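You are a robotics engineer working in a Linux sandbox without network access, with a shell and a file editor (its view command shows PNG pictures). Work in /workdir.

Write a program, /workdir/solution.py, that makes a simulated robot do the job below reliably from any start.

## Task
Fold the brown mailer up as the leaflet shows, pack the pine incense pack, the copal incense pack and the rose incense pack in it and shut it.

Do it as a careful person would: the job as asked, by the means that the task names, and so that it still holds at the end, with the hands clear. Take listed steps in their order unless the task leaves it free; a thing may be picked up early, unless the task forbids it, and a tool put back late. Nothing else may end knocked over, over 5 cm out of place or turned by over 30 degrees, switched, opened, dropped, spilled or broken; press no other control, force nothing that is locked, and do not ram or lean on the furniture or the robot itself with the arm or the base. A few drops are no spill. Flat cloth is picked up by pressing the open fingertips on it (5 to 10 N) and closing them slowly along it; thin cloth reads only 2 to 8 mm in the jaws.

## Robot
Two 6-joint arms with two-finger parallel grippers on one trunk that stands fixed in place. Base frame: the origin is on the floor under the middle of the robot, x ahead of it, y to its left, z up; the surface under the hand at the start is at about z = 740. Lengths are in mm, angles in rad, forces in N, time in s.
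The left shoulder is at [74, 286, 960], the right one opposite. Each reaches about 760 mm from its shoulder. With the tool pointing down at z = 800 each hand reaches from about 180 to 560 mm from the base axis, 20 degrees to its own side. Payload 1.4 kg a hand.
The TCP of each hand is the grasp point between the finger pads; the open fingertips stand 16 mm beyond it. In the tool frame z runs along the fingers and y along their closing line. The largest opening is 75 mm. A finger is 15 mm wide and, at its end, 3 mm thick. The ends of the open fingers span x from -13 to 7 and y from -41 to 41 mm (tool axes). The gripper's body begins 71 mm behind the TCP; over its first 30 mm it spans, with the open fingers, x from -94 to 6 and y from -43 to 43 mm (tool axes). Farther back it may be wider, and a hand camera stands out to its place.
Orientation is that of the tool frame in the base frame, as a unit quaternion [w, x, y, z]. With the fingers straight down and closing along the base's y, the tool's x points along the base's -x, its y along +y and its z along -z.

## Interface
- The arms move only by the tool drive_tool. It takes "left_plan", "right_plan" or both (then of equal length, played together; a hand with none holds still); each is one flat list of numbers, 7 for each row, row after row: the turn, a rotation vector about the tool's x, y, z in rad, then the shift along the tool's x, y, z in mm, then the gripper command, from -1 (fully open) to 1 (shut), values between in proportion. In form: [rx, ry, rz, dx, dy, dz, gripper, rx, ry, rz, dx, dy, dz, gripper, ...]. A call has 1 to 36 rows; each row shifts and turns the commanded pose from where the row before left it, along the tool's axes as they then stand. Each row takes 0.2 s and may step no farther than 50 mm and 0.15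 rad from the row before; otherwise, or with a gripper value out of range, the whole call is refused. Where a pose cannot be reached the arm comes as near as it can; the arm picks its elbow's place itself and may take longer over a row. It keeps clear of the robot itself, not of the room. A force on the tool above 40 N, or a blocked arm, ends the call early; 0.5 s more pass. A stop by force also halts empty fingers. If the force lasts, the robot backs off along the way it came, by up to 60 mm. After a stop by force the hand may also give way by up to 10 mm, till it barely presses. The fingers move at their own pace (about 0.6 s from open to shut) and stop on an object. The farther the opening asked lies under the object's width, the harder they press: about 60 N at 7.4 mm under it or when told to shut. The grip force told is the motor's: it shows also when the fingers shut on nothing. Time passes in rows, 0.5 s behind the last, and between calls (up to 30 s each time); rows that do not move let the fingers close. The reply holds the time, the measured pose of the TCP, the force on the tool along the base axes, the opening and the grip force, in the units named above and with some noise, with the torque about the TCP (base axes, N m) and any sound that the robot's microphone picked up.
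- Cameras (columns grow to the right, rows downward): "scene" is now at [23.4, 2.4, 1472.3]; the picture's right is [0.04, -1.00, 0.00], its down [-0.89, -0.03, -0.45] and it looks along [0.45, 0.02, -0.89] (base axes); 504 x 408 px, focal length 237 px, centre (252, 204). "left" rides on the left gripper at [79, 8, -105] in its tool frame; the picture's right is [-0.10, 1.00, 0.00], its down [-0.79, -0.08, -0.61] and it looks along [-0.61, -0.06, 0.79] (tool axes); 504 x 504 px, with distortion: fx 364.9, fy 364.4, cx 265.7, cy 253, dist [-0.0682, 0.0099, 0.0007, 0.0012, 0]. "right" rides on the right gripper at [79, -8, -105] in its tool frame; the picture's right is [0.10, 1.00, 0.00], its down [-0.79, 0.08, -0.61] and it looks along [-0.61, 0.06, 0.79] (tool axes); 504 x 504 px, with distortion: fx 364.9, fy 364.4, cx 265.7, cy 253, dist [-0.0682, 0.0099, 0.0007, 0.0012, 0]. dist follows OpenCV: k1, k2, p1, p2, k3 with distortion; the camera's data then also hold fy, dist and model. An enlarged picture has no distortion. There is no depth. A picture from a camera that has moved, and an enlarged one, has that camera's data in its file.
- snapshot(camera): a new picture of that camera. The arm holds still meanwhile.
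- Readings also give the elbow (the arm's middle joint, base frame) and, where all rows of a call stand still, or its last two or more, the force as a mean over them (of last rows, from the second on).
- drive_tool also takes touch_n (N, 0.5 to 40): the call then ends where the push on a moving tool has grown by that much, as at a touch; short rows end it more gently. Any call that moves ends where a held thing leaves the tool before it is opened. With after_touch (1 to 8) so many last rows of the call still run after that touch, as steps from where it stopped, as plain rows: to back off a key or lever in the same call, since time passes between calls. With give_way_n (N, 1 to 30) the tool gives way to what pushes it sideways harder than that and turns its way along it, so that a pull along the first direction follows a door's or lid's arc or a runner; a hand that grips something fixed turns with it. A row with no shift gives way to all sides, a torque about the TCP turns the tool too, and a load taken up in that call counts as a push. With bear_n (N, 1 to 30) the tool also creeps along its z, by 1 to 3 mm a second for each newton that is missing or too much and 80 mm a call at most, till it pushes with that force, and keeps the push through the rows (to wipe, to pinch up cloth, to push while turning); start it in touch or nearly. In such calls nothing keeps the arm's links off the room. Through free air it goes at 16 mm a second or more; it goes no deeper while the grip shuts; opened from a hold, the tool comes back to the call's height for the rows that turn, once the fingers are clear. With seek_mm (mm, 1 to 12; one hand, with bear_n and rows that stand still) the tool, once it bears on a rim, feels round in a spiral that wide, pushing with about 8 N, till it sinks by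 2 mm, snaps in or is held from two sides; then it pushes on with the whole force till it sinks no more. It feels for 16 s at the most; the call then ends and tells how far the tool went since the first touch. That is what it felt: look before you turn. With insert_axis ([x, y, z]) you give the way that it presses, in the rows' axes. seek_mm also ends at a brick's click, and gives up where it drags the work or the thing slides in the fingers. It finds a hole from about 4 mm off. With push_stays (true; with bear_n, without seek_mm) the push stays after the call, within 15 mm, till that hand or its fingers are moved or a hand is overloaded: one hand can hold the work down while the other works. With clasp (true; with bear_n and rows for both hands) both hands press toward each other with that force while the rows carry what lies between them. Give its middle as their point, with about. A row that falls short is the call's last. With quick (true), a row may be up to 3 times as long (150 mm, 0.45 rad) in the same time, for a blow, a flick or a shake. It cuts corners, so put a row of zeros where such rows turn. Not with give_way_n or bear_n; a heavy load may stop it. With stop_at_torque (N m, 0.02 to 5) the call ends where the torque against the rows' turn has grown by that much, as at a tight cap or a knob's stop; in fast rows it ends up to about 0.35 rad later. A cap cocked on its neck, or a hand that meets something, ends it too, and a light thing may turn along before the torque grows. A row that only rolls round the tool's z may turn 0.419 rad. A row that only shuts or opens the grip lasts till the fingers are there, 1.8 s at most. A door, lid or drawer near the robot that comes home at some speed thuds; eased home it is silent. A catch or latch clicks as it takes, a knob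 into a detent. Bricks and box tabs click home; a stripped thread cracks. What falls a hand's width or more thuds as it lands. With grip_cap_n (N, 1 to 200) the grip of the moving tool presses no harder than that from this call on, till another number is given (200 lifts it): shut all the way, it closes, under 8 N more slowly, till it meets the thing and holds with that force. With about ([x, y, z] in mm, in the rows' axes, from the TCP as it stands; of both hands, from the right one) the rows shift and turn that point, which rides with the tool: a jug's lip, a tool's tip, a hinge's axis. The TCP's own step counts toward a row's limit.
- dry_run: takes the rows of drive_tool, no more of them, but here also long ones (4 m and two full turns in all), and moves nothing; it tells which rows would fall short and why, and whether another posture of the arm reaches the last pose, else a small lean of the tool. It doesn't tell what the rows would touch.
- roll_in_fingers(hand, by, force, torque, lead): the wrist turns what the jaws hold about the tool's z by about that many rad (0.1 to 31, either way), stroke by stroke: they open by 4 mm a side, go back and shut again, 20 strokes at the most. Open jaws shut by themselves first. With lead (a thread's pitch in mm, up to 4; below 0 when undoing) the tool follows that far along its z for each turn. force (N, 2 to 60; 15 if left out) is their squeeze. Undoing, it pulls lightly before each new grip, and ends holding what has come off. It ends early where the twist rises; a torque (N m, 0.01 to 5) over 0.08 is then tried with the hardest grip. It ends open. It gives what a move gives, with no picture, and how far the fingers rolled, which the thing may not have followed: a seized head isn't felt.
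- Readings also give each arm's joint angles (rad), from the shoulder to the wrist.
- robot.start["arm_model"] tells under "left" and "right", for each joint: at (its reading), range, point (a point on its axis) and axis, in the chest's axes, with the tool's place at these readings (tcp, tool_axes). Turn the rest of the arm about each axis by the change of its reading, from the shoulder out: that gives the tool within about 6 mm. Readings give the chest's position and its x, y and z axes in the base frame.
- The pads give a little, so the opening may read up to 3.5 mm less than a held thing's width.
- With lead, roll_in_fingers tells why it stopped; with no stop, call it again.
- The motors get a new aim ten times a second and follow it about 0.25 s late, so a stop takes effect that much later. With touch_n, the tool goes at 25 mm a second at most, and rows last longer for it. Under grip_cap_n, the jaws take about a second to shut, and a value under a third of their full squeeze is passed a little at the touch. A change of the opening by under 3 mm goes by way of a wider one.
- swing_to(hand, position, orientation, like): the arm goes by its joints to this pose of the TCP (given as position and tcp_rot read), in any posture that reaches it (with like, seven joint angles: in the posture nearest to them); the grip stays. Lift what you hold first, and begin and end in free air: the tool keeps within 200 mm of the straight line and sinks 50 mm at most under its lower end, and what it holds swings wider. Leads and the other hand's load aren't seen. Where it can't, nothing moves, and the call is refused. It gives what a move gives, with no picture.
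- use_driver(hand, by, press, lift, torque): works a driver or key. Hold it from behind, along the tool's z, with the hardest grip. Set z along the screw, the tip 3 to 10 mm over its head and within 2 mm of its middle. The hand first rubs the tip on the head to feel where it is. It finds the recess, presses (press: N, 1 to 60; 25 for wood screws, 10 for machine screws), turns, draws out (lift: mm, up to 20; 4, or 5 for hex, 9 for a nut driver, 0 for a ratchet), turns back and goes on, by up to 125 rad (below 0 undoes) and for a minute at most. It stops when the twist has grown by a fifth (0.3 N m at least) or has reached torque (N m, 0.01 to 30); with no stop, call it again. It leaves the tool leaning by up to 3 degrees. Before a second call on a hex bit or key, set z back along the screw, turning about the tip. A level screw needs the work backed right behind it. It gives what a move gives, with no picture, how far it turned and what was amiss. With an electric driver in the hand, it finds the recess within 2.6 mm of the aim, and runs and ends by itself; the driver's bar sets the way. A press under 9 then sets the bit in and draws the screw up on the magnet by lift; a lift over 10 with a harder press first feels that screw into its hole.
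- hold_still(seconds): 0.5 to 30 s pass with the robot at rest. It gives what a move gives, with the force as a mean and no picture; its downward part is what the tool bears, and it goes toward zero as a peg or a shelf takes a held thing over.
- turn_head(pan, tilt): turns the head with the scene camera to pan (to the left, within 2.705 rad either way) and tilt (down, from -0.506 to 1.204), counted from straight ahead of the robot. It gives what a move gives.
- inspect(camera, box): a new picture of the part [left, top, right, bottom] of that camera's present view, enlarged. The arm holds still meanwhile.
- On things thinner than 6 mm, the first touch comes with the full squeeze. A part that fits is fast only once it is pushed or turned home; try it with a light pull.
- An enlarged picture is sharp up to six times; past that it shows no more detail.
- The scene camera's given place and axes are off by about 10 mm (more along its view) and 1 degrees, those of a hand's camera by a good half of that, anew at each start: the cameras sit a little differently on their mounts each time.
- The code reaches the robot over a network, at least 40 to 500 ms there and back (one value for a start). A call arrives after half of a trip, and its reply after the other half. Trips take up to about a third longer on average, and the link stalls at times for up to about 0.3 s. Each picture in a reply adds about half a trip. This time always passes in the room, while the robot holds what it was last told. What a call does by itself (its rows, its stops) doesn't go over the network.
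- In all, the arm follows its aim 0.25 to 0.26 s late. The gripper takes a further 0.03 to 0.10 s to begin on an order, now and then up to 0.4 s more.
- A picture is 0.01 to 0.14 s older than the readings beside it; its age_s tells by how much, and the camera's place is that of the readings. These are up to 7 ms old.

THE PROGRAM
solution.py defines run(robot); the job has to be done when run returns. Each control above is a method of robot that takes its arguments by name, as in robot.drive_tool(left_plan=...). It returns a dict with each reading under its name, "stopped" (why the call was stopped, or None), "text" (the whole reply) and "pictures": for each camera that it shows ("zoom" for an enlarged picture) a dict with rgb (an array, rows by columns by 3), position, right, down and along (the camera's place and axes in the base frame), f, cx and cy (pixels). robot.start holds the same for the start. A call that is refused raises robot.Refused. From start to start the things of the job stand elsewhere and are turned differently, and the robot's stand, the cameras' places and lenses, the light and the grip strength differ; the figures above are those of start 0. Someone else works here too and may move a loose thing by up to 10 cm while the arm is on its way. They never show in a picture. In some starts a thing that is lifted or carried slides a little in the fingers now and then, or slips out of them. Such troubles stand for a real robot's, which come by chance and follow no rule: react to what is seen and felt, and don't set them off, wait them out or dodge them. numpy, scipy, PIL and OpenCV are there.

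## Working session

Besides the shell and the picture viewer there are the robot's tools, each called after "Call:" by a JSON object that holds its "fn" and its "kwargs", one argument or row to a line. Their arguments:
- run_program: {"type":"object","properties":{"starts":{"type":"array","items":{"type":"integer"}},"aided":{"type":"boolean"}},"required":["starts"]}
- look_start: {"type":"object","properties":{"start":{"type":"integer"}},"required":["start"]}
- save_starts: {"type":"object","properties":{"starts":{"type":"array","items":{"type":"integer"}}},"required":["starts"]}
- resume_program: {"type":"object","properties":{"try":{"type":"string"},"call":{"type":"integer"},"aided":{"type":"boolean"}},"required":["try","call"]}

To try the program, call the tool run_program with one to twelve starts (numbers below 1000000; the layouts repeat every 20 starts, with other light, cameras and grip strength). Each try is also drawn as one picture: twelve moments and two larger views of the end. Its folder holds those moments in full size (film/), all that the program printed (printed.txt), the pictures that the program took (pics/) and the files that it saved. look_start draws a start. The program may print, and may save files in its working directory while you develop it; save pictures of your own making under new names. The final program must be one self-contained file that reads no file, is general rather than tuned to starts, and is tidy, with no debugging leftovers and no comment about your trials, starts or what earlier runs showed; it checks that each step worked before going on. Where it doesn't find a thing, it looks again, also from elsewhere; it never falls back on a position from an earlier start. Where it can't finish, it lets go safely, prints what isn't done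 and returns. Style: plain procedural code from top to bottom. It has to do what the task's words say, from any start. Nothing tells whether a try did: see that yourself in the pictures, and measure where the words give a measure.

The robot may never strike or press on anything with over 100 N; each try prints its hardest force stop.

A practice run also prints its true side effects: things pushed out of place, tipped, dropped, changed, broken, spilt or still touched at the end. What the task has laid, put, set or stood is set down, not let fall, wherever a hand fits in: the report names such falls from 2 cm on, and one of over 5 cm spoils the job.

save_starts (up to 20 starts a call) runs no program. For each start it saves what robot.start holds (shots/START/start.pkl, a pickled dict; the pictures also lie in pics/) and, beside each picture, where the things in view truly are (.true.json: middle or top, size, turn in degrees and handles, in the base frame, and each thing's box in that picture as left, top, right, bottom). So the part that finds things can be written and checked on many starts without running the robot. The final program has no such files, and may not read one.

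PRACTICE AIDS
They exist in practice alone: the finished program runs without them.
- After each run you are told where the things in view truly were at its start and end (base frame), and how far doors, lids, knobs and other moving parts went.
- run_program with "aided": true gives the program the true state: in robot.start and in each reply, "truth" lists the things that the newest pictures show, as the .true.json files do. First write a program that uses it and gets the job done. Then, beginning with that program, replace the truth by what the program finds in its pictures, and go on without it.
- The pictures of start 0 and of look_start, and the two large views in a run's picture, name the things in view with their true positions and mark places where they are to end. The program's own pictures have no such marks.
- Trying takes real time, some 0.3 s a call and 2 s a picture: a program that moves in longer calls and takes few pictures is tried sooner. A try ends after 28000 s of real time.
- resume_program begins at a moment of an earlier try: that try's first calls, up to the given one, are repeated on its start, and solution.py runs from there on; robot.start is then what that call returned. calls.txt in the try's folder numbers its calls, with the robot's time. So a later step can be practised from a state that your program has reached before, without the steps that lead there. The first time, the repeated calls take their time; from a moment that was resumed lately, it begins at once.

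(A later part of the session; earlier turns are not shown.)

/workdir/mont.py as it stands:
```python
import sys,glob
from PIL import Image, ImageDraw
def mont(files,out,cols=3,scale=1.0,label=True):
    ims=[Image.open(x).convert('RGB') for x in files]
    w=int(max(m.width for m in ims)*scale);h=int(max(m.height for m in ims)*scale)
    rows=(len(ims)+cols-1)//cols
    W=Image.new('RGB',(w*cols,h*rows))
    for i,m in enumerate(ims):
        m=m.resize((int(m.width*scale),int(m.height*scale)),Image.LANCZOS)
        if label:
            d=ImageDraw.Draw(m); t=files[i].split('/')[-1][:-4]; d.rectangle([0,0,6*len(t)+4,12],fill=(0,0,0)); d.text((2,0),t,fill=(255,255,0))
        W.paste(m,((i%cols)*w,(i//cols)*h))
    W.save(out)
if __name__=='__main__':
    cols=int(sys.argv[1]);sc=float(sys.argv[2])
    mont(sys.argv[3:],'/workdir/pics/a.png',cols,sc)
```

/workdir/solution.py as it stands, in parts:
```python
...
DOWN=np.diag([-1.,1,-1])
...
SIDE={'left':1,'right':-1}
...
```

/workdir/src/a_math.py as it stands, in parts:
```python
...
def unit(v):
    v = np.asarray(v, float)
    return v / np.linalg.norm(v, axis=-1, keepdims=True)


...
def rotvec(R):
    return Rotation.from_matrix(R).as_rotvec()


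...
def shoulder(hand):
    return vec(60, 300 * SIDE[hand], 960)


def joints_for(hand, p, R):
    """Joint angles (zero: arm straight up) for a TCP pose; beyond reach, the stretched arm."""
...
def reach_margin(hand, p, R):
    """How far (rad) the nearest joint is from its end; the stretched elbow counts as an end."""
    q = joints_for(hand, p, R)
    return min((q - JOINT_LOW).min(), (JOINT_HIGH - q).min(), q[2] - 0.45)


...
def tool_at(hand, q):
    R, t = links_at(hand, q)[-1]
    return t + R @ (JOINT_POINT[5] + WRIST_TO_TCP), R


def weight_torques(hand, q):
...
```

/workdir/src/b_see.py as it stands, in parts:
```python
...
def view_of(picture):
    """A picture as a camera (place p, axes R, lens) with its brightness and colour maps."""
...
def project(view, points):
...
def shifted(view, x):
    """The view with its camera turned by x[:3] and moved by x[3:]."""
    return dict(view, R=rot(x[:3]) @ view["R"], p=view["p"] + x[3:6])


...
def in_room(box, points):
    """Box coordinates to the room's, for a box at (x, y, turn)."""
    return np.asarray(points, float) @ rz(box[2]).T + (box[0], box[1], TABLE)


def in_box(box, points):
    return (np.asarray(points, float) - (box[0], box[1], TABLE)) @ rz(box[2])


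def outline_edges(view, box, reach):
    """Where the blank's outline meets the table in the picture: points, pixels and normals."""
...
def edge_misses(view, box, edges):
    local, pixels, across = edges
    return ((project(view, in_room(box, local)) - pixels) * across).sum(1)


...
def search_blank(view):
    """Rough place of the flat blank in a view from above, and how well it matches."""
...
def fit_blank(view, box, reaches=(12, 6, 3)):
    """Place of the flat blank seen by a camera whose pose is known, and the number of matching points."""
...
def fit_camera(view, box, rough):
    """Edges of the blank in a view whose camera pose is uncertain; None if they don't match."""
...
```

View /workdir/pics/a.png

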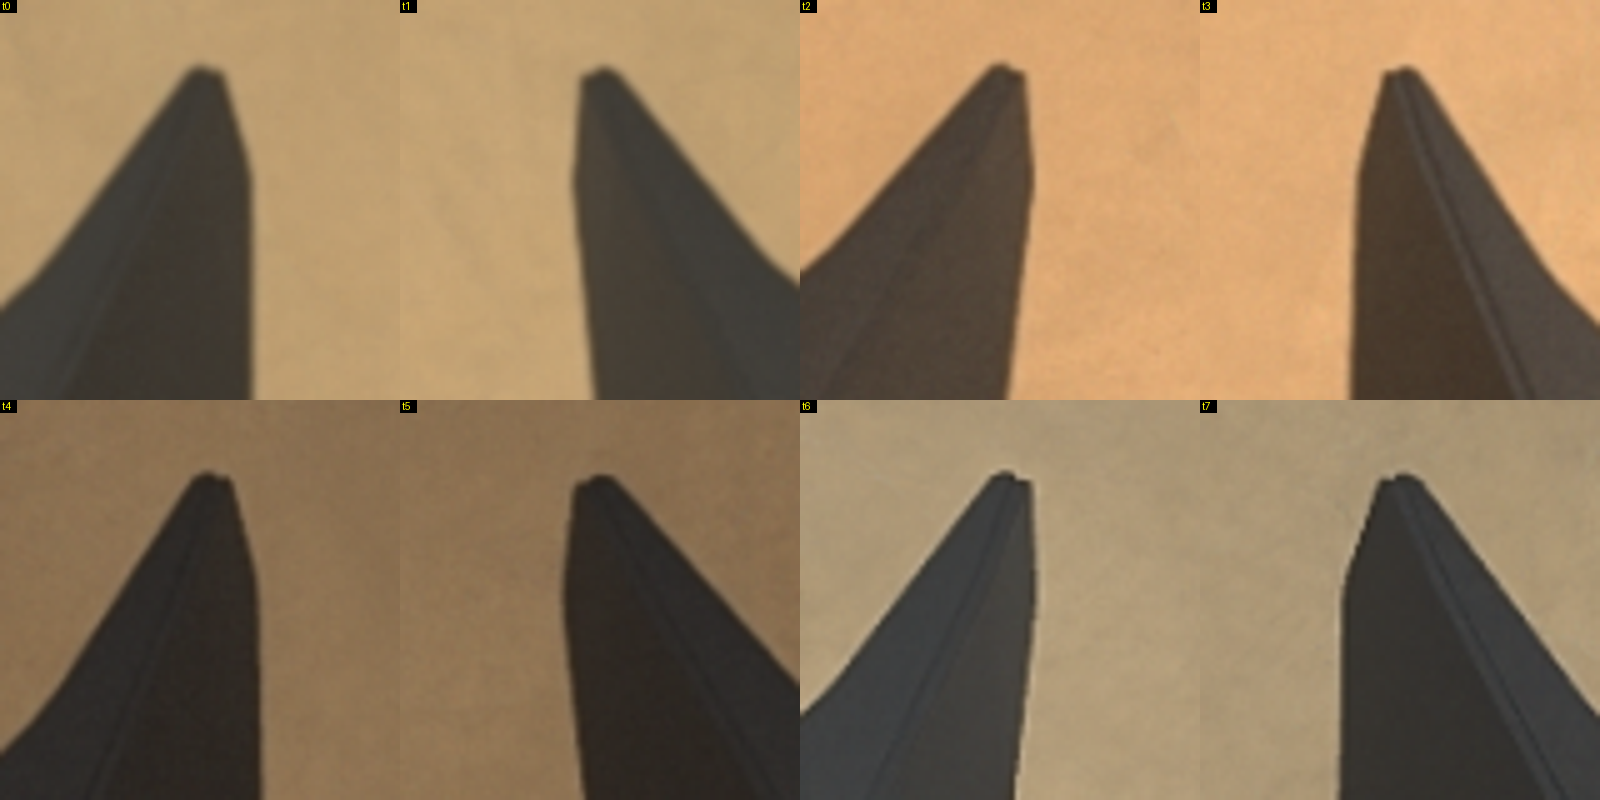

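```bash
cd /workdir; cat > src/c_arm.py <<'E'

# ---------------------------------------------------------------- where the arms truly are
# An arm's calibration: joint offsets [0:6], sag of joints 2 to 5 [6:10], turn [10:13] and shift [13:16]
# of its foot, turn [16:19] and shift [19:22] of its camera on the mount.

CALIBRATION_SPREAD = np.r_[[0.05] * 6, 0.003, 0.004, 0.015, 0.015, 0.01, 0.01, 0.03, 20, 20, 5, [0.012] * 3, [6] * 3]
FINGER_CORNER = vec(6.0, 1.5, 15.5)


def camera_mount(hand):
    s = SIDE[hand]
    along = unit((-0.609, -0.0595 * s, 0.791))
    right = unit(np.cross((0, 0, -1), along) * (1, 1, 0))
    return vec(79, 8 * s, -105), np.c_[right, np.cross(along, right), along]


def joint_errors(hand, cal, q):
    return cal[:6] + np.r_[0, cal[6:10] * weight_torques(hand, q)[1:5], 0]


def true_pose(hand, cal, p, R):
    """The TCP's true pose for a pose as the motors read it."""
    q = joints_for(hand, p, R)
    p, R = tool_at(hand, q + joint_errors(hand, cal, q))
    foot = rot(cal[10:13])
    return foot @ (p - shoulder(hand)) + shoulder(hand) + cal[13:16], foot @ R


def motor_pose(hand, cal, p, R):
    """The pose to command so that the TCP truly is at p, R."""
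    foot = rot(cal[10:13])
    q = joints_for(hand, foot.T @ (p - shoulder(hand) - cal[13:16]) + shoulder(hand), foot.T @ R)
    return tool_at(hand, q - joint_errors(hand, cal, q - joint_errors(hand, cal, q)))


def true_mount(hand, cal):
    place, axes = camera_mount(hand)
    return place + cal[19:22], rot(cal[16:19]) @ axes


def true_view(hand, cal, view):
    """A hand camera's view with the camera where it truly is."""
    place, axes = camera_mount(hand)
    R = view["R"] @ axes.T
    R = rot(rotvec(R))
    p, R = true_pose(hand, cal, view["p"] - R @ place, R)
    place, axes = true_mount(hand, cal)
    return dict(view, p=p + R @ place, R=R @ axes)


def fingertip_pixels(views):
    """The two open fingertips, from pictures that show them before changing backgrounds."""
    bright = np.percentile([v["rgb"][..., 0] for v in views], 85, axis=0).astype(np.float32)
    fine = cv2.resize(bright, None, fx=4, fy=4, interpolation=cv2.INTER_CUBIC)
    level = (np.percentile(bright[120:260, 150:380], 70) + np.median(bright[330:400, 110:140])) / 2
    _, labels = cv2.connectedComponents((fine < level).astype(np.uint8))
    dark = (fine < level) & (labels == np.bincount(labels[1800:][labels[1800:] > 0]).argmax())
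    tips = []
    for left, right in ((90, 265), (275, 470)):
        rows, columns = np.nonzero(dark[:, 4 * left:4 * right])
        top = rows.min()
        tips.append(((columns[(rows >= top + 6) & (rows <= top + 12)].mean() + 0.5) / 4 + left - 0.5, top / 4 - 0.5))
    return np.array(tips)


def sighting(view, box, edges, x):
    """A camera pose measured on the blank, with the weights that its accuracy deserves."""
    seen = shifted(view, x)
    steps = np.diag([1e-4] * 3 + [0.03] * 3)
    base = edge_misses(seen, box, edges)
    slope = np.array([(edge_misses(shifted(seen, s), box, edges) - base) / s.max() for s in steps]).T
    spread = np.linalg.inv(slope.T @ slope / 0.6 ** 2) + np.diag([0.002] * 3 + [0.6] * 3) ** 2
    return seen["p"], seen["R"], np.linalg.cholesky(np.linalg.inv(spread)).T


def fit_arm(hand, cal, sightings, tips=None):
    """Calibration that explains the sightings [(view as read, place, axes, weights)] and the fingertips."""
    corners = np.array([FINGER_CORNER * (1, s, 1) + (0, 37.5 * s, 0) for s in (-1, 1)])

    def misses(cal):
        out = [cal / CALIBRATION_SPREAD]
        for view, p, R, weights in sightings:
            model = true_view(hand, cal, view)
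            out.append(weights @ np.r_[rotvec(model["R"] @ R.T), model["p"] - p])
        if tips is not None:
            p, R = true_mount(hand, cal)
            out.append((project(dict(sightings[0][0], p=p, R=R), corners) - tips).ravel() / 0.4)
        return np.concatenate(out)

    fit = least_squares(misses, cal, x_scale=CALIBRATION_SPREAD, loss="soft_l1", f_scale=2.5, max_nfev=15)
    return fit.x, fit.fun[22:]


# ---------------------------------------------------------------- moving
# A hand's pose below is (fingertip point, tool axes, opening) in the room, truly.

ROW_TIME = 0.2


class Failed(Exception):
    """A step that could not be done."""


def new_rig(robot):
    rig = {"robot": robot, "cal": {h: np.zeros(22) for h in SIDE}, "read": robot.start, "scene": np.zeros(6),
           "gap": {h: 75.0 for h in SIDE}, "aim": {}, "trim": {h: np.zeros(3) for h in SIDE}}
    for hand in SIDE:
        rig["aim"][hand] = read_pose(rig, hand)
    return rig


def read_pose(rig, hand):
    w, x, y, z = rig["read"][hand + "_tcp_rot"]
    return np.array(rig["read"][hand + "_position"], float), Rotation.from_quat((x, y, z, w)).as_matrix()


def tip_pose(rig, hand):
    """Where the fingertips are now."""
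    p, R = true_pose(hand, rig["cal"][hand], *read_pose(rig, hand))
    return p + R @ TIP, R


def aimed_pose(rig, hand):
    """Where the fingertips were last told to be."""
    p, R = rig["aim"][hand]
    p, R = true_pose(hand, rig["cal"][hand], p - rig["trim"][hand], R)
    return p + R @ TIP, R, rig["gap"][hand]


def command_for(rig, hand, tip, R):
    return motor_pose(hand, rig["cal"][hand], tip - R @ TIP, R)


def swing(rig, hand, tip, R):
    """Go through free air by the joints."""
    p, R = command_for(rig, hand, tip, R)
    q, s = joints_for(hand, p, R), SIDE[hand]
    x, y, z, w = Rotation.from_matrix(R).as_quat()
    like = vec(-s * q[0], q[1], 0, q[2], q[3], np.pi / 2 - s * q[4], -s * q[5])
    rig["read"] = rig["robot"].swing_to(hand=hand, position=p.tolist(), orientation=vec(w, x, y, z).tolist(),
                                        like=like.tolist())
    rig["aim"][hand], rig["trim"][hand] = (p, R), np.zeros(3)


def between(a, b, share):
    return (a[0] + (b[0] - a[0]) * share, a[1] @ rot(rotvec(a[1].T @ b[1]) * share), a[2] + (b[2] - a[2]) * share)


def drive(rig, speed=120.0, pause=0, **paths):
    """Lead one or both hands through lists of poses, in step, at no more than speed (mm/s)."""
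    poses = {hand: [aimed_pose(rig, hand)] for hand in paths}
    for k in range(max(len(path) for path in paths.values())):
        legs = {hand: (poses[hand][-1], path[min(k, len(path) - 1)]) for hand, path in paths.items()}
        count = max(max(np.linalg.norm(b[0] - a[0]) / min(speed * ROW_TIME, 40),
                        np.linalg.norm(rotvec(a[1].T @ b[1])) / min(speed / 700, 0.12),
                        abs(b[2] - a[2]) / min(speed * ROW_TIME * 2, 25)) for a, b in legs.values())
        count = max(1, int(np.ceil(count - 1e-6)))
        for hand, (a, b) in legs.items():
            poses[hand] += [between(a, b, (i + 1) / count) for i in range(count)]
    rows = {hand: [] for hand in paths}
    for hand in paths:
        for tip, R, gap in poses[hand][1:] + poses[hand][-1:] * pause:
            (p0, R0), (p1, R1) = rig["aim"][hand], command_for(rig, hand, tip, R)
            p1 = p1 + rig["trim"][hand]
            rows[hand].append(np.r_[rotvec(R0.T @ R1), R0.T @ (p1 - p0), np.clip(1 - gap / 37.5, -1, 1)])
            rig["aim"][hand], rig["gap"][hand] = (p1, R1), gap
    for first in range(0, len(next(iter(rows.values()))), 36):
        plans = {hand + "_plan": np.ravel(rows[hand][first:first + 36]).tolist() for hand in paths}
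        rig["read"] = rig["robot"].drive_tool(**plans)
        if rig["read"]["stopped"]:
            for hand in paths:
                rig["aim"][hand], rig["trim"][hand] = read_pose(rig, hand), np.zeros(3)
            return False
    return True


def settle(rig, *hands):
    """In free air: take up what the soft joints leave between command and reading."""
    aims = {hand: [aimed_pose(rig, hand)] for hand in hands}
    for hand in hands:
        rig["trim"][hand] = np.clip(rig["aim"][hand][0] - read_pose(rig, hand)[0], -10, 10)
    drive(rig, **aims)


def look(rig, hand):
    return true_view(hand, rig["cal"][hand], view_of(rig["robot"].snapshot(camera=hand)["pictures"][hand]))


def look_down(rig, centre, half_width):
    """An enlarged view from the head of the place around a point."""
    whole = shifted(view_of(rig["robot"].start["pictures"]["scene"]), rig["scene"])
    x, y = project(whole, np.asarray(centre, float))
    w = half_width * whole["f"][0] / ((centre - whole["p"]) @ whole["R"][:, 2])
    w = min(w, 250)
    x, y = np.clip(x, w, 504 - w), np.clip(y, 0.81 * w, 408 - 0.81 * w)
    reply = rig["robot"].inspect(camera="scene", box=[int(x - w), int(y - 0.81 * w), int(x + w), int(y + 0.81 * w)])
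    return shifted(view_of(reply["pictures"]["zoom"]), rig["scene"])


def park_pose(hand):
    return vec(290, 430 * SIDE[hand], 960), rz(-30 * SIDE[hand]) @ DOWN, 75.0

E
cat > src/d_cal.py <<'E'

# ---------------------------------------------------------------- finding the blank, calibrating on it

def find_blank(rig):
    """The blank's place; the head camera's own pose is corrected on it."""
    _, box = search_blank(view_of(rig["robot"].snapshot(camera="scene")["pictures"]["scene"]))
    wide = look_down(rig, in_room(box, (70, 0, 0)), 330)
    box, _ = fit_blank(wide, box, (20, 12, 8))
    views = [wide] + [look_down(rig, in_room(box, at), 150) for at in ((0, 150, 0), (0, -150, 0), (170, 0, 0))]
    x = np.zeros(6)
    for reach in (14, 7, 3, 3):
        edges = [outline_edges(shifted(view, x), box, reach) for view in views]
        x = least_squares(lambda x: np.concatenate([edge_misses(shifted(v, x), box, e) for v, e in zip(views, edges)]),
                          x, loss="cauchy", f_scale=reach / 6, x_scale=[0.01] * 3 + [3] * 3).x
    rig["scene"] = x
    print("scene", np.degrees(x[:3]), x[3:], [len(e[0]) for e in edges])
    return box


def calibration_poses(hand, box, count, seed=0):
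    rng, poses = np.random.default_rng(seed), []
    while len(poses) < count:
        R = rot(rng.uniform(-1, 1, 3) * (0.8, 0.8, 0)) @ rz(rng.uniform(-110, 110)) @ DOWN
        tip = in_room(box, (rng.uniform(-120, 120), rng.uniform(-220, 220), rng.uniform(50, 130)))
        camera, sight = tip + R @ (79, 0, -121), R @ unit((-0.45, 0, 0.89))
        if reach_margin(hand, tip - R @ TIP, R) < 0.12 or (tip - R @ (44, 0, 180))[0] < 170 or sight[2] > -0.65:
            continue
        if in_box(box, tip + R @ (-94, 0, -87))[0] > 230:
            continue
        spot = in_box(box, camera + sight * (TABLE - camera[2]) / sight[2])
        if np.hypot(spot[0] - 30, spot[1]) < 130 and camera[2] > TABLE + 190:
            poses.append((tip, R))
    return poses


def calibrate(rig, hand, box, count=14):
    sightings, cal = [], np.zeros(22)
    for tip, R in calibration_poses(hand, box, count):
        try:
            swing(rig, hand, tip, R)
        except rig["robot"].Refused:
            continue
        rig["read"] = rig["robot"].hold_still(seconds=0.5)
        read = view_of(rig["robot"].snapshot(camera=hand)["pictures"][hand])
        view = true_view(hand, cal, read)
        found = fit_camera(view, box, len(sightings) < 4)
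        if found:
            sightings.append((read, *sighting(view, box, found[1], found[0])))
            RAW.append((hand, rig["read"], {k: read[k] for k in ("p", "R", "f", "c", "dist")}, sightings[-1][1:], len(found[1][0])))
            if len(sightings) in (1, 2, 4, 7):
                cal, _ = fit_arm(hand, cal, sightings)
    tips = fingertip_pixels([s[0] for s in sightings])
    RAW.append((hand, tips))
    rig["cal"][hand], misses = fit_arm(hand, cal, sightings, tips)
    cal = rig["cal"][hand]
    print(hand, len(sightings), "rms %.2f" % misses.std(), np.degrees(cal[:13]), cal[13:16], np.degrees(cal[16:19]), cal[19:], tips.ravel(), misses[-4:])
    swing(rig, hand, *park_pose(hand)[:2])

E
cat > src/dev.py <<'E'

import pickle, os
from PIL import Image
np.set_printoptions(precision=1, suppress=True, linewidth=200)
RAW = []
def save(rig, name, **extra):
    pickle.dump(({k: v for k, v in rig.items() if k != "robot"}, extra), open(name + ".pkl", "wb"))
def load(robot, path):
    rig, extra = pickle.load(open("/workdir/runs/" + path + ".pkl", "rb"))
    rig["robot"] = robot
    return rig, extra
E
python3 - <<'E'
s=open('/workdir/src/c_arm.py').read()
s=s.replace('''whole = shifted(view_of(rig["robot"].start["pictures"]["scene"]), rig["scene"])''','''whole = shifted(rig["head"], rig["scene"])''')
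s=s.replace('''"aim": {}, ''','''"aim": {}, "head": view_of(robot.start["pictures"]["scene"]),\n           ''')
open('/workdir/src/c_arm.py','w').write(s)
E
cat > mk.sh <<'E'
#!/bin/bash
cd /workdir; cat src/[a-z]_*.py src/dev.py $1 > solution.py; python3 -m py_compile solution.py
E
chmod +x mk.sh; cat > e.py <<'E'
def run(robot):
    rig = new_rig(robot)
    drive(rig, 250, **{h: [park_pose(h)] for h in SIDE})
    box = find_blank(rig)
    print(box)
    for h in SIDE: calibrate(rig, h, box, 30)
    save(rig, "cal", box=box, raw=RAW)
E
./mk.sh e.py; python3 -c "
exec(open('solution.py').read())
print(camera_mount('left'),camera_mount('right'))"
```

```text
(array([  79.,    8., -105.]), array([[-0.1, -0.8, -0.6],
       [ 1. , -0.1, -0.1],
       [ 0. , -0.6,  0.8]])) (array([  79.,   -8., -105.]), array([[ 0.1, -0.8, -0.6],
       [ 1. ,  0.1,  0.1],
       [ 0. , -0.6,  0.8]]))
```

Call:
{"fn": "run_program", "kwargs": {
  "starts": [3,0],
  "aided": true
}}

```text
start 3: the program ran to its end; ended at 173 s after 188 calls; force stops 0; side effects: none; picture: runs/007_start3/film.png
truly, at the start (base frame, mm): brown mailer middle [362.0, -10.0, 741.0], turned -93.0 degrees; pine incense pack middle [450.0, 313.0, 748.0], turned -72.0 degrees; brown mailer inside top [366.0, -10.0, 743.0], turned -93.0 degrees; copal incense pack middle [530.0, -226.0, 748.0], turned -79.0 degrees; rose incense pack middle [392.0, -311.0, 748.0], turned -89.0 degrees; brown mailer right inner wall middle [352.0, -236.0, 741.0], turned to -0.0 degrees (shut 90.0, open 0.0); brown mailer right wall top middle [353.0, -198.0, 741.0], turned to -0.0 degrees (shut 90.0, open 0.0); brown mailer right outer wall middle [355.0, -159.0, 741.0], turned to -0.0 degrees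 (shut 90.0, open 0.0); brown mailer right back ear middle [437.0, -145.0, 741.0], turned to 0.0 degrees (shut 90.0, open 0.0); brown mailer right front ear middle [275.0, -137.0, 741.0], turned to -0.0 degrees (shut 90.0, open 0.0); brown mailer right lid wing middle [519.0, -145.0, 741.0], turned to 0.0 degrees (shut 90.0, open 0.0); mould wall middle [377.0, -455.0, 763.0], turned -90.0 degrees; blue t-shirt middle [489.0, 640.0, 742.0], its own corners (two of the hem, then the upper outer ends) [[229.0, 822.0, 742.0], [229.0, 458.0, 743.0], [616.0, 365.0, 743.0], [616.0, 915.0, 743.0]], the middle of its top edge [713.0, 640.0, 742.0], 100% lying open; mould wall middle [346.0, -455.0, 763.0], turned -90.0 degrees; mould wall middle [408.0, -455.0, 763.0], turned -90.0 degrees; mould wall middle [315.0, -455.0, 763.0], turned -90.0 degrees
truly, at the end (base frame, mm): brown mailer middle [362.0, -10.0, 741.0], turned -93.0 degrees; pine incense pack middle [450.0, 313.0, 748.0], turned -72.0 degrees; brown mailer inside top [366.0, -10.0, 743.0], turned -93.0 degrees; copal incense pack middle [530.0, -226.0, 748.0], turned -79.0 degrees; rose incense pack middle [392.0, -311.0, 748.0], turned -89.0 degrees; mould wall middle [315.0, -455.0, 763.0], turned -90.0 degrees; mould wall middle [346.0, -455.0, 763.0], turned -90.0 degrees; mould wall middle [377.0, -455.0, 763.0], turned -90.0 degrees; mould wall middle [408.0, -455.0, 763.0], turned -90.0 degrees; rammer middle [446.0, -455.0, 771.0], turned -90.0 degrees; parts rack middle [420.0, -455.0, 749.0], turned -90.0 degrees; rammer middle [486.0, -455.0, 771.0], turned -90.0 degrees; brown mailer left inner wall middle [372.0, 215.0, 741.0], turned to -0.0 degrees (shut 90.0, open 0.0); rammer middle [526.0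, -455.0, 771.0], turned -90.0 degrees; brown mailer right inner wall middle [352.0, -236.0, 741.0], turned to -0.0 degrees (shut 90.0, open 0.0); brown mailer left wall top middle [370.0, 177.0, 741.0], turned to -0.0 degrees (shut 90.0, open 0.0)
truly, parts that move: brown mailer right inner wall turns from 90 (shut) to 0 (open) degrees: -0 at the start, -0 to -0 on the way, -0 at the end; brown mailer right wall top turns from 90 (shut) to 0 (open) degrees: -0 at the start, -0 to -0 on the way, -0 at the end; brown mailer right outer wall turns from 90 (shut) to 0 (open) degrees: -0 at the start, -0 to -0 on the way, -0 at the end; brown mailer right back ear turns from 90 (shut) to 0 (open) degrees: 0 at the start, 0 to 0 on the way, 0 at the end; brown mailer right front ear turns from 90 (shut) to 0 (open) degrees: -0 at the start, -0 to -0 on the way, -0 at the end; brown mailer right lid wing turns from 90 (shut) to 0 (open) degrees: 0 at the start, 0 to 0 on the way, 0 at the end; brown mailer left inner wall turns from 90 (shut) to 0 (open) degrees: -0 at the start, -0 to -0 on the way, -0 at the end; brown mailer front wall turns from 90 (shut) to 0 (open) degrees: -0 at the start, -0 to -0 on the way, -0 at the end
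scene [-0.7  0.1 -0.3] [-3.1 11.4 10.8] [293, 88, 109, 95]
[366.8  10.4  -2.1]
left 28 rms 1.08 [ 0.5 -0.1  0.2 -2.4  0.1  0.1  0.1 -0.   0.6  0.9  0.3 -1.4  0.2] [-7.8 17.5 -1.8] [ 0.8  0.2 -0.6] [ 0.6 -0.  -7.3] [171.2 212.  364.2 198.2] [ 0.1 -1.3 -1.1 -0.2]
right 30 rms 1.04 [ 0.8 -0.4  0.3 -2.3  2.1 -2.8  0.   0.   0.3  0.5 -0.4 -0.5  0.3] [-0.9 22.1  2. ] [ 0.1 -0.2  0. ] [ 2.6  6.2 -7.6] [155.1 197.2 346.1 214. ] [ 0.5  0.4  1.3 -1.5]

start 0: the program ran to its end; ended at 208 s after 188 calls; force stops 0; side effects: none; picture: runs/007_start0/film.png
truly, at the start (base frame, mm): brown mailer middle [307.0, -18.0, 741.0], turned -89.0 degrees; pine incense pack middle [286.0, 317.0, 748.0], turned -98.0 degrees; brown mailer inside top [311.0, -18.0, 743.0], turned -89.0 degrees; copal incense pack middle [499.0, -243.0, 748.0], turned -89.0 degrees; rose incense pack middle [408.0, -350.0, 748.0], turned 74.0 degrees; brown mailer right inner wall middle [309.0, -243.0, 741.0], turned to -0.0 degrees (shut 90.0, open 0.0); brown mailer right wall top middle [309.0, -205.0, 741.0], turned to -0.0 degrees (shut 90.0, open 0.0); brown mailer right outer wall middle [309.0, -167.0, 741.0], turned to -0.0 degrees (shut 90.0, open 0.0); brown mailer right back ear middle [390.0, -147.0, 741.0], turned to 0.0 degrees (shut 90.0, open 0.0); brown mailer left front ear middle [224.0, 112.0, 741.0], turned to -0.0 degrees (shut 90.0, open 0.0); brown mailer left outer wall middle [305.0, 131.0, 741.0], turned to -0.0 degrees (shut 90.0, open 0.0); brown mailer right lid wing middle [471.0, -144.0, 741.0], turned to 0.0 degrees (shut 90.0, open 0.0); brown mailer front wall middle [224.0, -19.0, 741.0], turned to -0.0 degrees (shut 90.0, open 0.0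); brown mailer right front ear middle [227.0, -149.0, 741.0], turned to -0.0 degrees (shut 90.0, open 0.0); brown mailer left wall top middle [305.0, 170.0, 741.0], turned to -0.0 degrees (shut 90.0, open 0.0); brown mailer left back ear middle [387.0, 114.0, 741.0], turned to 0.0 degrees (shut 90.0, open 0.0)
truly, at the end (base frame, mm): brown mailer middle [307.0, -18.0, 741.0], turned -89.0 degrees; pine incense pack middle [286.0, 317.0, 748.0], turned -98.0 degrees; brown mailer inside top [311.0, -18.0, 743.0], turned -89.0 degrees; copal incense pack middle [499.0, -243.0, 748.0], turned -89.0 degrees; rose incense pack middle [408.0, -350.0, 748.0], turned 74.0 degrees; mould wall middle [296.0, -505.0, 763.0], turned -90.0 degrees; mould wall middle [265.0, -505.0, 763.0], turned -90.0 degrees; mould wall middle [327.0, -505.0, 763.0], turned -90.0 degrees; mould wall middle [358.0, -505.0, 763.0], turned -90.0 degrees; rammer middle [396.0, -505.0, 771.0], turned -90.0 degrees; parts rack middle [370.0, -505.0, 749.0], turned -90.0 degrees; rammer middle [436.0, -505.0, 771.0], turned -90.0 degrees; rammer middle [476.0, -505.0, 771.0], turned -90.0 degrees; brown mailer right inner wall middle [309.0, -243.0, 741.0], turned to -0.0 degrees (shut 90.0, open 0.0); brown mailer right wall top middle [309.0, -205.0, 741.0], turned to -0.0 degrees (shut 90.0, open 0.0); blue t-shirt middle [439.0, 590.0, 742.0], its own corners (two of the hem, then the upper outer ends) [[179.0, 772.0, 742.0], [179.0, 408.0, 743.0], [566.0, 315.0, 743.0], [566.0, 865.0, 743.0]], the middle of its top edge [663.0, 590.0, 742.0], 100% lying open
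truly, parts that move: brown mailer right inner wall turns from 90 (shut) to 0 (open) degrees: -0 at the start, -0 to -0 on the way, -0 at the end; brown mailer right wall top turns from 90 (shut) to 0 (open) degrees: -0 at the start, -0 to -0 on the way, -0 at the end; brown mailer right outer wall turns from 90 (shut) to 0 (open) degrees: -0 at the start, -0 to -0 on the way, -0 at the end; brown mailer right back ear turns from 90 (shut) to 0 (open) degrees: 0 at the start, 0 to 0 on the way, 0 at the end; brown mailer left front ear turns from 90 (shut) to 0 (open) degrees: -0 at the start, -0 to -0 on the way, -0 at the end; brown mailer left outer wall turns from 90 (shut) to 0 (open) degrees: -0 at the start, -0 to -0 on the way, -0 at the end; brown mailer right lid wing turns from 90 (shut) to 0 (open) degrees: 0 at the start, 0 to 0 on the way, 0 at the end; brown mailer front wall turns from 90 (shut) to 0 (open) degrees: -0 at the start, -0 to -0 on the way, -0 at the end
scene [0.  0.2 0. ] [-1.9 -0.4 10.2] [254, 81, 85, 98]
[320.2 -20.2  -0.7]
left 28 rms 1.08 [-1.2 -0.   0.1  0.5 -0.3 -4.5  0.   0.1  0.6  1.1  0.2 -1.1 -0.4] [24.1  4.3 -1.5] [-0.2  0.2 -0.8] [ 0.4 -9.1  2.3] [182.3 223.  386.7 208.5] [-0.  -0.3 -0.2 -0.4]
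right 30 rms 1.06 [-1.3 -0.1  0.9  0.6 -0.7 -2.   0.  -0.   0.6  0.7 -0.1 -1.  -0.5] [13.5  5.8 -0.1] [0.6 0.8 0.1] [-1.  -4.5  5.6] [177.  214.8 384.8 233.2] [ 1.3  0.6  0.1 -1.3]
```

```bash
cd /workdir; ls src runs
```

```text
runs:
002_start1
003_start3
004_start3
005_start3
006_start0
006_start3
007_start0
007_start3

src:
a_math.py
b_see.py
c_arm.py
d_cal.py
dev.py
```

```bash
cd /workdir
cat > t.py <<'E'
exec(open('solution.py').read())
np.set_printoptions(precision=2)
for run in ['007_start3','007_start0']:
  rig,ex=pickle.load(open(f'runs/{run}/cal.pkl','rb'))
  for h in SIDE:
    D=[r for r in ex['raw'] if r[0]==h and len(r)==5]; cal=rig['cal'][h]
    place,axes=camera_mount(h)
    M=[];E=[];Q=[];J=[]
    for _,rd,v,(p,R,W),n in D:
        p0,R0=read_pose({'read':rd},h); M.append(np.r_[R0.T@(v['p']-p0),np.degrees(rotvec(R0.T@v['R']@axes.T))])
        Q.append(joints_for(h,p0,R0))
        m=true_view(h,cal,v); pt,Rt=true_pose(h,cal,p0,R0); tip=pt+Rt@TIP
        E.append(np.r_[p+R@m['R'].T@(tip-m['p'])-tip,np.degrees(rotvec(R@m['R'].T)),n])
    M=np.array(M);E=np.array(E);Q=np.array(Q); g=E[:,6]>100
    print(run,h,'mount',M.mean(0),M.std(0),'tip rms',E[g,:6].std(0),g.sum())
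    G=np.array([weight_torques(h,q) for q in Q]); S=np.sign(np.diff(np.r_[Q[:1],Q],axis=0))
    for name,F in [('none',G*0),('dir',S),('sg',np.tanh(G/0.1)),('q',Q-Q.mean(0))]:
        def res(z):
            o=[z[:22]/CALIBRATION_SPREAD,z[22:]/0.02]
            for k,(_,rd,v,(p,R,W),n) in enumerate(D):
                c=z[:22].copy();c[:6]+=z[22:]*F[k]; m=true_view(h,c,v)
                o.append(W@np.r_[rotvec(m['R']@R.T),m['p']-p])
            return np.concatenate(o)
        f=least_squares(res,np.r_[cal,np.zeros(6)],x_scale=np.r_[CALIBRATION_SPREAD,[.02]*6],loss='soft_l1',f_scale=2,max_nfev=8)
        print('   ',name,'%.1f'%f.cost,np.degrees(f.x[22:]),np.degrees(f.x[6:13]))
E
python3 t.py
```

```text
007_start3 left mount [  79.83    7.69 -104.69   -0.08   -0.05    0.07] [0.54 0.63 0.37 0.06 0.1  0.05] tip rms [0.59 0.73 0.77 0.14 0.13 0.14] 9
    none 84.8 [0. 0. 0. 0. 0. 0.] [ 0.08  0.02  0.49  0.7   0.29 -1.39  0.17]
    dir 83.0 [-0.03 -0.01 -0.   -0.02 -0.03 -0.02] [ 0.08  0.01  0.47  0.56  0.3  -1.38  0.18]
    sg 83.8 [ 0.   -0.01  0.02  0.06  0.11  0.  ] [ 0.07  0.01  0.37  0.33  0.27 -1.41  0.17]
    q 80.0 [ 0.1   0.11  0.06 -0.07 -0.1  -0.11] [ 0.08  0.04  0.41  0.43  0.27 -1.36  0.18]
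007_start3 right mount [  79.19   -7.52 -104.78   -0.09    0.      0.06] [0.22 0.33 0.14 0.07 0.09 0.06] tip rms [0.48 0.83 0.35 0.09 0.06 0.1 ] 14
    none 82.0 [0. 0. 0. 0. 0. 0.] [ 0.04  0.05  0.24  0.37 -0.43 -0.44  0.31]
    dir 69.2 [-0.09 -0.02 -0.   -0.04 -0.03  0.01] [ 0.03  0.07  0.16  0.24 -0.41 -0.4   0.3 ]
    sg 81.4 [-0.   -0.07  0.04  0.03  0.09  0.  ] [ 0.04  0.04  0.23  0.08 -0.4  -0.48  0.31]
    q 78.7 [-0.2   0.1  -0.13 -0.15 -0.22 -0.01] [ 0.    0.07  0.12 -0.06 -0.42 -0.43  0.31]
007_start0 left mount [  78.76    8.41 -105.25    0.01    0.01    0.05] [0.85 0.48 0.48 0.07 0.05 0.05] tip rms [0.5  0.77 0.45 0.06 0.11 0.13] 9
    none 90.2 [0. 0. 0. 0. 0. 0.] [ 0.05  0.07  0.56  0.97  0.21 -1.13 -0.41]
    dir 75.6 [-0.1  -0.01 -0.02 -0.02  0.02 -0.03] [ 0.05  0.06  0.53  1.04  0.19 -1.19 -0.4 ]
    sg 88.6 [-0.   -0.    0.03  0.07  0.15  0.  ] [ 0.05  0.05  0.44  0.46  0.19 -1.17 -0.41]
    q 86.5 [ 0.03  0.03 -0.03  0.05 -0.28 -0.11] [ 0.04  0.05  0.63  0.36  0.18 -1.12 -0.41]
007_start0 right mount [  79.18   -7.91 -105.06    0.02   -0.02    0.03] [0.24 0.19 0.17 0.05 0.07 0.05] tip rms [0.61 0.81 0.46 0.07 0.12 0.14] 14
    none 87.7 [0. 0. 0. 0. 0. 0.] [ 0.04  0.03  0.51  0.58 -0.16 -1.   -0.46]
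    dir 71.5 [-0.11 -0.02 -0.01 -0.03  0.    0.01] [ 0.05  0.04  0.44  0.58 -0.11 -0.98 -0.46]
    sg 84.0 [-0.   -0.    0.11  0.13  0.13  0.  ] [ 0.04  0.03  0.32  0.13 -0.13 -1.05 -0.46]
    q 85.3 [-0.15 -0.28 -0.08  0.09 -0.15 -0.01] [ 0.07 -0.03  0.6   0.18 -0.18 -0.94 -0.46]
```

```bash
cd /workdir; cat >> src/dev.py <<'E'
SHORT = {"front wall": "F", "back wall": "B", "lid": "LID", "tuck flap": "TUCK"}
for _s in ("left", "right"):
    for _n, _k in (("front ear", "fe"), ("back ear", "be"), ("outer wall", "o"), ("wall top", "t"), ("inner wall", "i"), ("lid wing", "w")):
        SHORT[_s + " " + _n] = _s[0].upper() + _k
def truth(rig, tag="", cams=("scene",), at=None, half=260):
    T = {}
    for c in cams:
        if c == "scene":
            whole = shifted(rig["head"], rig["scene"])
            centre = in_room(rig["box"], (30, 0, 40) if at is None else at)
            x, y = project(whole, centre)
            w = half * whole["f"][0] / ((centre - whole["p"]) @ whole["R"][:, 2])
            r = rig["robot"].inspect(camera="scene", box=[int(x - w), int(y - 0.81 * w), int(x + w), int(y + 0.81 * w)])
        else:
            r = rig["robot"].snapshot(camera=c)
        for t in r.get("truth", []): T[t["name"]] = t
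    o = " ".join("%s=%.0f" % (SHORT[n[13:]], t["now"]) for n, t in sorted(T.items()) if "now" in t and n[13:] in SHORT and abs(t["now"]) > 0.6)
    m = T.get("brown mailer")
    print(tag, "|", o, "|", (m["centre"], m["yaw"], m["tilt"]) if m else "")
    return T
def state(rig, h, tag=""):
    p, R = tip_pose(rig, h)
    print(tag, h, "aim", in_box(rig["box"], aimed_pose(rig, h)[0]), "at", in_box(rig["box"], p), "F", rig["read"][h + "_force"], "gap", rig["read"][h + "_opening"], rig["read"]["stopped"] or "", rig["read"].get("sound", ""))
def bp(rig, p, R, gap=0.0):
    return in_room(rig["box"], p), rz(rig["box"][2]) @ R, gap
E
cat > e.py <<'E'
def run(robot):
    rig, ex = load(robot, "007_start3/cal"); rig["box"] = ex["box"]
    P = lambda *a: bp(rig, *a)
    RL = rx(-25) @ rz(90) @ DOWN
    print(reach_margin("left", P((0, 60, 20), RL)[0], RL))
    drive(rig, 200, left=[P((0, 60, 60), RL, 0), P((0, 60, 12), RL)]); state(rig, "left")
    settle(rig, "left"); state(rig, "left")
    for z in (8, 6, 4, 2, 0, -2, -4, -6, -8):
        drive(rig, 30, left=[P((0, 60, z), RL)]); state(rig, "left")
    RR = ry(-45) @ rz(90) @ DOWN
    print(reach_margin("right", P((-125, -50, 10), RR)[0], RR), RR[:, 2])
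    drive(rig, 200, right=[P((-135, -50, 80), RR, 0), P((-135, -50, 10), RR)]); state(rig, "right")
    settle(rig, "right"); state(rig, "right")
    for z in (6, 4, 2, 0, -2):
        drive(rig, 30, right=[P((-135, -50, z), RR)]); state(rig, "right")
    truth(rig, "down", ("scene", "right"))
    for u in (-125, -120, -116, -112, -108):
        drive(rig, 30, right=[P((u, -50, -1), RR)]); state(rig, "right")
    truth(rig, "push", ("scene", "right"))
    for z in (5, 12, 20):
        drive(rig, 30, right=[P((-108, -50, z), RR)]); state(rig, "right")
        truth(rig, "up", ("scene", "right"))
    save(rig, "s")
E
./mk.sh e.py
```

```text
(no output)
```

Call:
{"fn": "resume_program", "kwargs": {
  "try": "007_start3",
  "call": 188,
  "aided": true
}}

```text
start 3: the program ran to its end; ended at 202 s after 36 calls; force stops 0; side effects: order mailer is still touched; picture: runs/008_start3/film.png
truly, at the start (base frame, mm): brown mailer middle [362.0, -10.0, 741.0], turned -93.0 degrees; pine incense pack middle [450.0, 313.0, 748.0], turned -72.0 degrees; brown mailer inside top [366.0, -10.0, 743.0], turned -93.0 degrees; copal incense pack middle [530.0, -226.0, 748.0], turned -79.0 degrees; rose incense pack middle [392.0, -311.0, 748.0], turned -89.0 degrees; brown mailer right inner wall middle [352.0, -236.0, 741.0], turned to -0.0 degrees (shut 90.0, open 0.0); brown mailer right wall top middle [353.0, -198.0, 741.0], turned to -0.0 degrees (shut 90.0, open 0.0); brown mailer right outer wall middle [355.0, -159.0, 741.0], turned to -0.0 degrees (shut 90.0, open 0.0); brown mailer right back ear middle [437.0, -145.0, 741.0], turned to 0.0 degrees (shut 90.0, open 0.0); brown mailer right front ear middle [275.0, -137.0, 741.0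], turned to -0.0 degrees (shut 90.0, open 0.0); brown mailer right lid wing middle [519.0, -145.0, 741.0], turned to 0.0 degrees (shut 90.0, open 0.0); mould wall middle [377.0, -455.0, 763.0], turned -90.0 degrees; blue t-shirt middle [489.0, 640.0, 742.0], its own corners (two of the hem, then the upper outer ends) [[229.0, 822.0, 742.0], [229.0, 458.0, 743.0], [616.0, 365.0, 743.0], [616.0, 915.0, 743.0]], the middle of its top edge [713.0, 640.0, 742.0], 100% lying open; mould wall middle [346.0, -455.0, 763.0], turned -90.0 degrees; mould wall middle [408.0, -455.0, 763.0], turned -90.0 degrees; mould wall middle [315.0, -455.0, 763.0], turned -90.0 degrees
truly, at the end (base frame, mm): brown mailer middle [364.0, -17.0, 741.0], turned -93.0 degrees; pine incense pack middle [450.0, 313.0, 748.0], turned -72.0 degrees; brown mailer inside top [368.0, -17.0, 743.0], turned -93.0 degrees; copal incense pack middle [530.0, -226.0, 748.0], turned -79.0 degrees; rose incense pack middle [392.0, -311.0, 748.0], turned -89.0 degrees; brown mailer left outer wall middle [371.0, 132.0, 742.0], turned to 0.0 degrees (shut 90.0, open 0.0); brown mailer left back ear middle [451.0, 110.0, 742.0], turned to 0.0 degrees (shut 90.0, open 0.0); brown mailer left front ear middle [289.0, 118.0, 742.0], turned to 0.0 degrees (shut 90.0, open 0.0); brown mailer front wall middle [282.0, -13.0, 742.0], turned to 0.0 degrees (shut 90.0, open 0.0); brown mailer back wall middle [447.0, -20.0, 741.0], turned to 0.0 degrees (shut 90.0, open 0.0); brown mailer left wall top middle [373.0, 171.0, 742.0], turned to -0.0 degrees (shut 90.0, open 0.0); brown mailer right front ear middle [277.0, -144.0, 742.0], turned to -0.0 degrees (shut 90.0, open 0.0); brown mailer left inner wall middle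 [374.0, 209.0, 742.0], turned to -0.0 degrees (shut 90.0, open 0.0); brown mailer left lid wing middle [533.0, 104.0, 742.0], turned to 0.0 degrees (shut 90.0, open 0.0); brown mailer lid middle [529.0, -24.0, 742.0], turned to -0.0 degrees (shut 90.0, open 0.0); brown mailer right outer wall middle [358.0, -166.0, 742.0], turned to 0.0 degrees (shut 90.0, open 0.0)
truly, parts that move: brown mailer right inner wall turns from 90 (shut) to 0 (open) degrees: -0 at the start, -0 to -0 on the way, -0 at the end; brown mailer right wall top turns from 90 (shut) to 0 (open) degrees: -0 at the start, -0 to -0 on the way, -0 at the end; brown mailer right outer wall turns from 90 (shut) to 0 (open) degrees: -0 at the start, -0 to -0 on the way, 0 at the end; brown mailer right back ear turns from 90 (shut) to 0 (open) degrees: 0 at the start, 0 to 0 on the way, 0 at the end; brown mailer right front ear turns from 90 (shut) to 0 (open) degrees: -0 at the start, -0 to -0 on the way, -0 at the end; brown mailer right lid wing turns from 90 (shut) to 0 (open) degrees: 0 at the start, 0 to 0 on the way, 0 at the end; brown mailer left inner wall turns from 90 (shut) to 0 (open) degrees: -0 at the start, -0 to -0 on the way, -0 at the end; brown mailer front wall turns from 90 (shut) to 0 (open) degrees: -0 at the start, -0 to -0 on the way, 0 at the end
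0.08476987566145722
 left aim [ 0. 60. 12.] at [ 1.  60.6 14.3] F [-0.7, 1.1, 2.2] gap 0.0  
 left aim [ 0. 60. 12.] at [ 0.2 60.  11.1] F [0.7, 0.5, 0.4] gap 0.0  
 left aim [ 0. 60.  8.] at [-0.2 59.6  7.7] F [0.7, 0.6, 1.1] gap 0.0  
 left aim [ 0. 60.  6.] at [-0.4 59.3  6.5] F [-1.2, 0.8, 1.8] gap 0.0  
 left aim [ 0. 60.  4.] at [-0.3 58.9  6.7] F [-0.5, 0.8, 3.6] gap 0.0  
 left aim [ 0. 60.  2.] at [ 0.  58.7  6.7] F [-1.3, 1.3, 2.9] gap 0.0  
 left aim [ 0. 60.  0.] at [ 0.7 57.3  6.4] F [-2.2, 0.8, 3.9] gap 0.0  
 left aim [ 0. 60. -2.] at [ 1.7 56.6  6.1] F [-4.6, 2.8, 7.2] gap 0.0  
 left aim [ 0. 60. -4.] at [ 1.5 56.4  6.2] F [-2.1, 2.0, 6.2] gap 0.0  
 left aim [ 0. 60. -6.] at [ 2.9 54.3  6.3] F [-2.3, 2.8, 4.3] gap 0.0  
 left aim [ 0. 60. -8.] at [ 3.3 53.9  6. ] F [-2.2, 2.6, 6.6] gap 0.0  
0.76929147545245 [ 0.7  0.  -0.7]
 right aim [-135.  -50.   10.] at [-130.   -80.5   89.5] F [0.1, -2.7, 0.0] gap 0.0  
 right aim [-135.  -50.   10.] at [-131.   -78.7   87.4] F [0.2, -1.2, 0.8] gap 0.0  
 right aim [-135.  -50.    6.] at [-131.   -78.6   87.4] F [0.1, -1.3, 1.1] gap 0.0  
 right aim [-135.  -50.    4.] at [-131.   -78.6   87.4] F [0.9, -1.8, 0.1] gap 0.0  
 right aim [-135.  -50.    2.] at [-131.   -78.6   87.4] F [0.8, -1.1, 0.1] gap 0.0  
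 right aim [-135.  -50.    0.] at [-131.   -78.6   87.4] F [0.7, -1.6, 0.2] gap 0.0  
 right aim [-135.  -50.   -2.] at [-131.   -78.5   87.4] F [-0.1, -1.7, 0.1] gap 0.0  
down |  | ([364.0, -17.0, 741.0], -93.0, 0)
 right aim [-125.  -50.   -1.] at [-121.3  -77.8   88.3] F [-0.5, 0.3, 0.2] gap 0.0  
 right aim [-120.  -50.   -1.] at [-116.5  -77.6   88.3] F [-0.3, 0.1, 0.5] gap 0.0  
 right aim [-116.  -50.   -1.] at [-111.8  -78.6   87.7] F [0.1, 0.9, -1.7] gap 0.0  
 right aim [-112.  -50.   -1.] at [-108.4  -78.8   88.1] F [-0.9, 1.8, 0.0] gap 0.0  
 right aim [-108.  -50.   -1.] at [-104.   -78.6   88.1] F [0.3, 0.9, 1.3] gap 0.0  
push |  | ([364.0, -17.0, 741.0], -93.0, 0)
 right aim [-108.  -50.    5.] at [-103.6  -81.3   90.6] F [-0.4, 0.3, -1.7] gap 0.0  
up |  | ([364.0, -17.0, 741.0], -93.0, 0)
 right aim [-108.  -50.   12.] at [-103.   -81.7   97.9] F [-0.4, -0.7, -0.6] gap 0.0  
up |  | ([364.0, -17.0, 741.0], -93.0, 0)
 right aim [-108.  -50.   20.] at [-102.7  -81.8  106. ] F [0.1, -0.1, -1.3] gap 0.0  
up |  | ([364.0, -17.0, 741.0], -93.0, 0)
```

```bash
cd /workdir; ls runs/008_start3/film; python3 -c "
import pickle
r,e=pickle.load(open('runs/008_start3/s.pkl','rb'));print(r['read']['text'])"; python3 mont.py 3 1.2 runs/008_start3/film/11* runs/008_start3/pics/*zoom.png | true; f=(runs/008_start3/pics/*zoom.png); g=(runs/008_start3/pics/*right.png); python3 mont.py 3 1.1 runs/008_start3/film/11* ${f[-1]} ${g[-1]}
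```

```text
00_0s.png
01_17s.png
02_29s.png
03_45s.png
04_63s.png
05_79s.png
06_93s.png
07_111s.png
08_131s.png
09_156s.png
10_178s.png
11_202s.png
time: 202.0
left_position: [368.0, 50.8, 758.0]
left_tcp_rot: [-0.185, -0.673, 0.7, -0.15]
left_force: [-1.7, 1.9, 7.7]
left_ft_torque: [0.03, 0.04, 0.04]
left_opening: 0.0
left_grasp_force: 38.1
left_joint angles: [0.398, 0.691, 0.0, 2.068, 0.241, 1.108, 1.962]
left_elbow: [233.9, 227.1, 1163.0]
right_position: [247.6, -95.0, 851.4]
right_tcp_rot: [0.228, -0.606, 0.721, -0.248]
right_force: [0.1, -0.1, -1.3]
right_ft_torque: [0.04, -0.03, -0.03]
right_opening: 0.0
right_grasp_force: 38.6
right_joint angles: [1.241, 0.204, 0.0, 2.318, 0.456, 2.243, -0.216]
right_elbow: [83.8, -230.9, 1218.9]
right joints allow a turn about the tool's z of: [2.443, -0.349]
chest position: [-0.2, -0.0, 960.1]
chest axes: [[1.0, 0.0, 0.0001], [0.0, 1.0, 0.0], [-0.0001, 0.0, 1.0]]
head pan, tilt: [0.003, 1.044]
```

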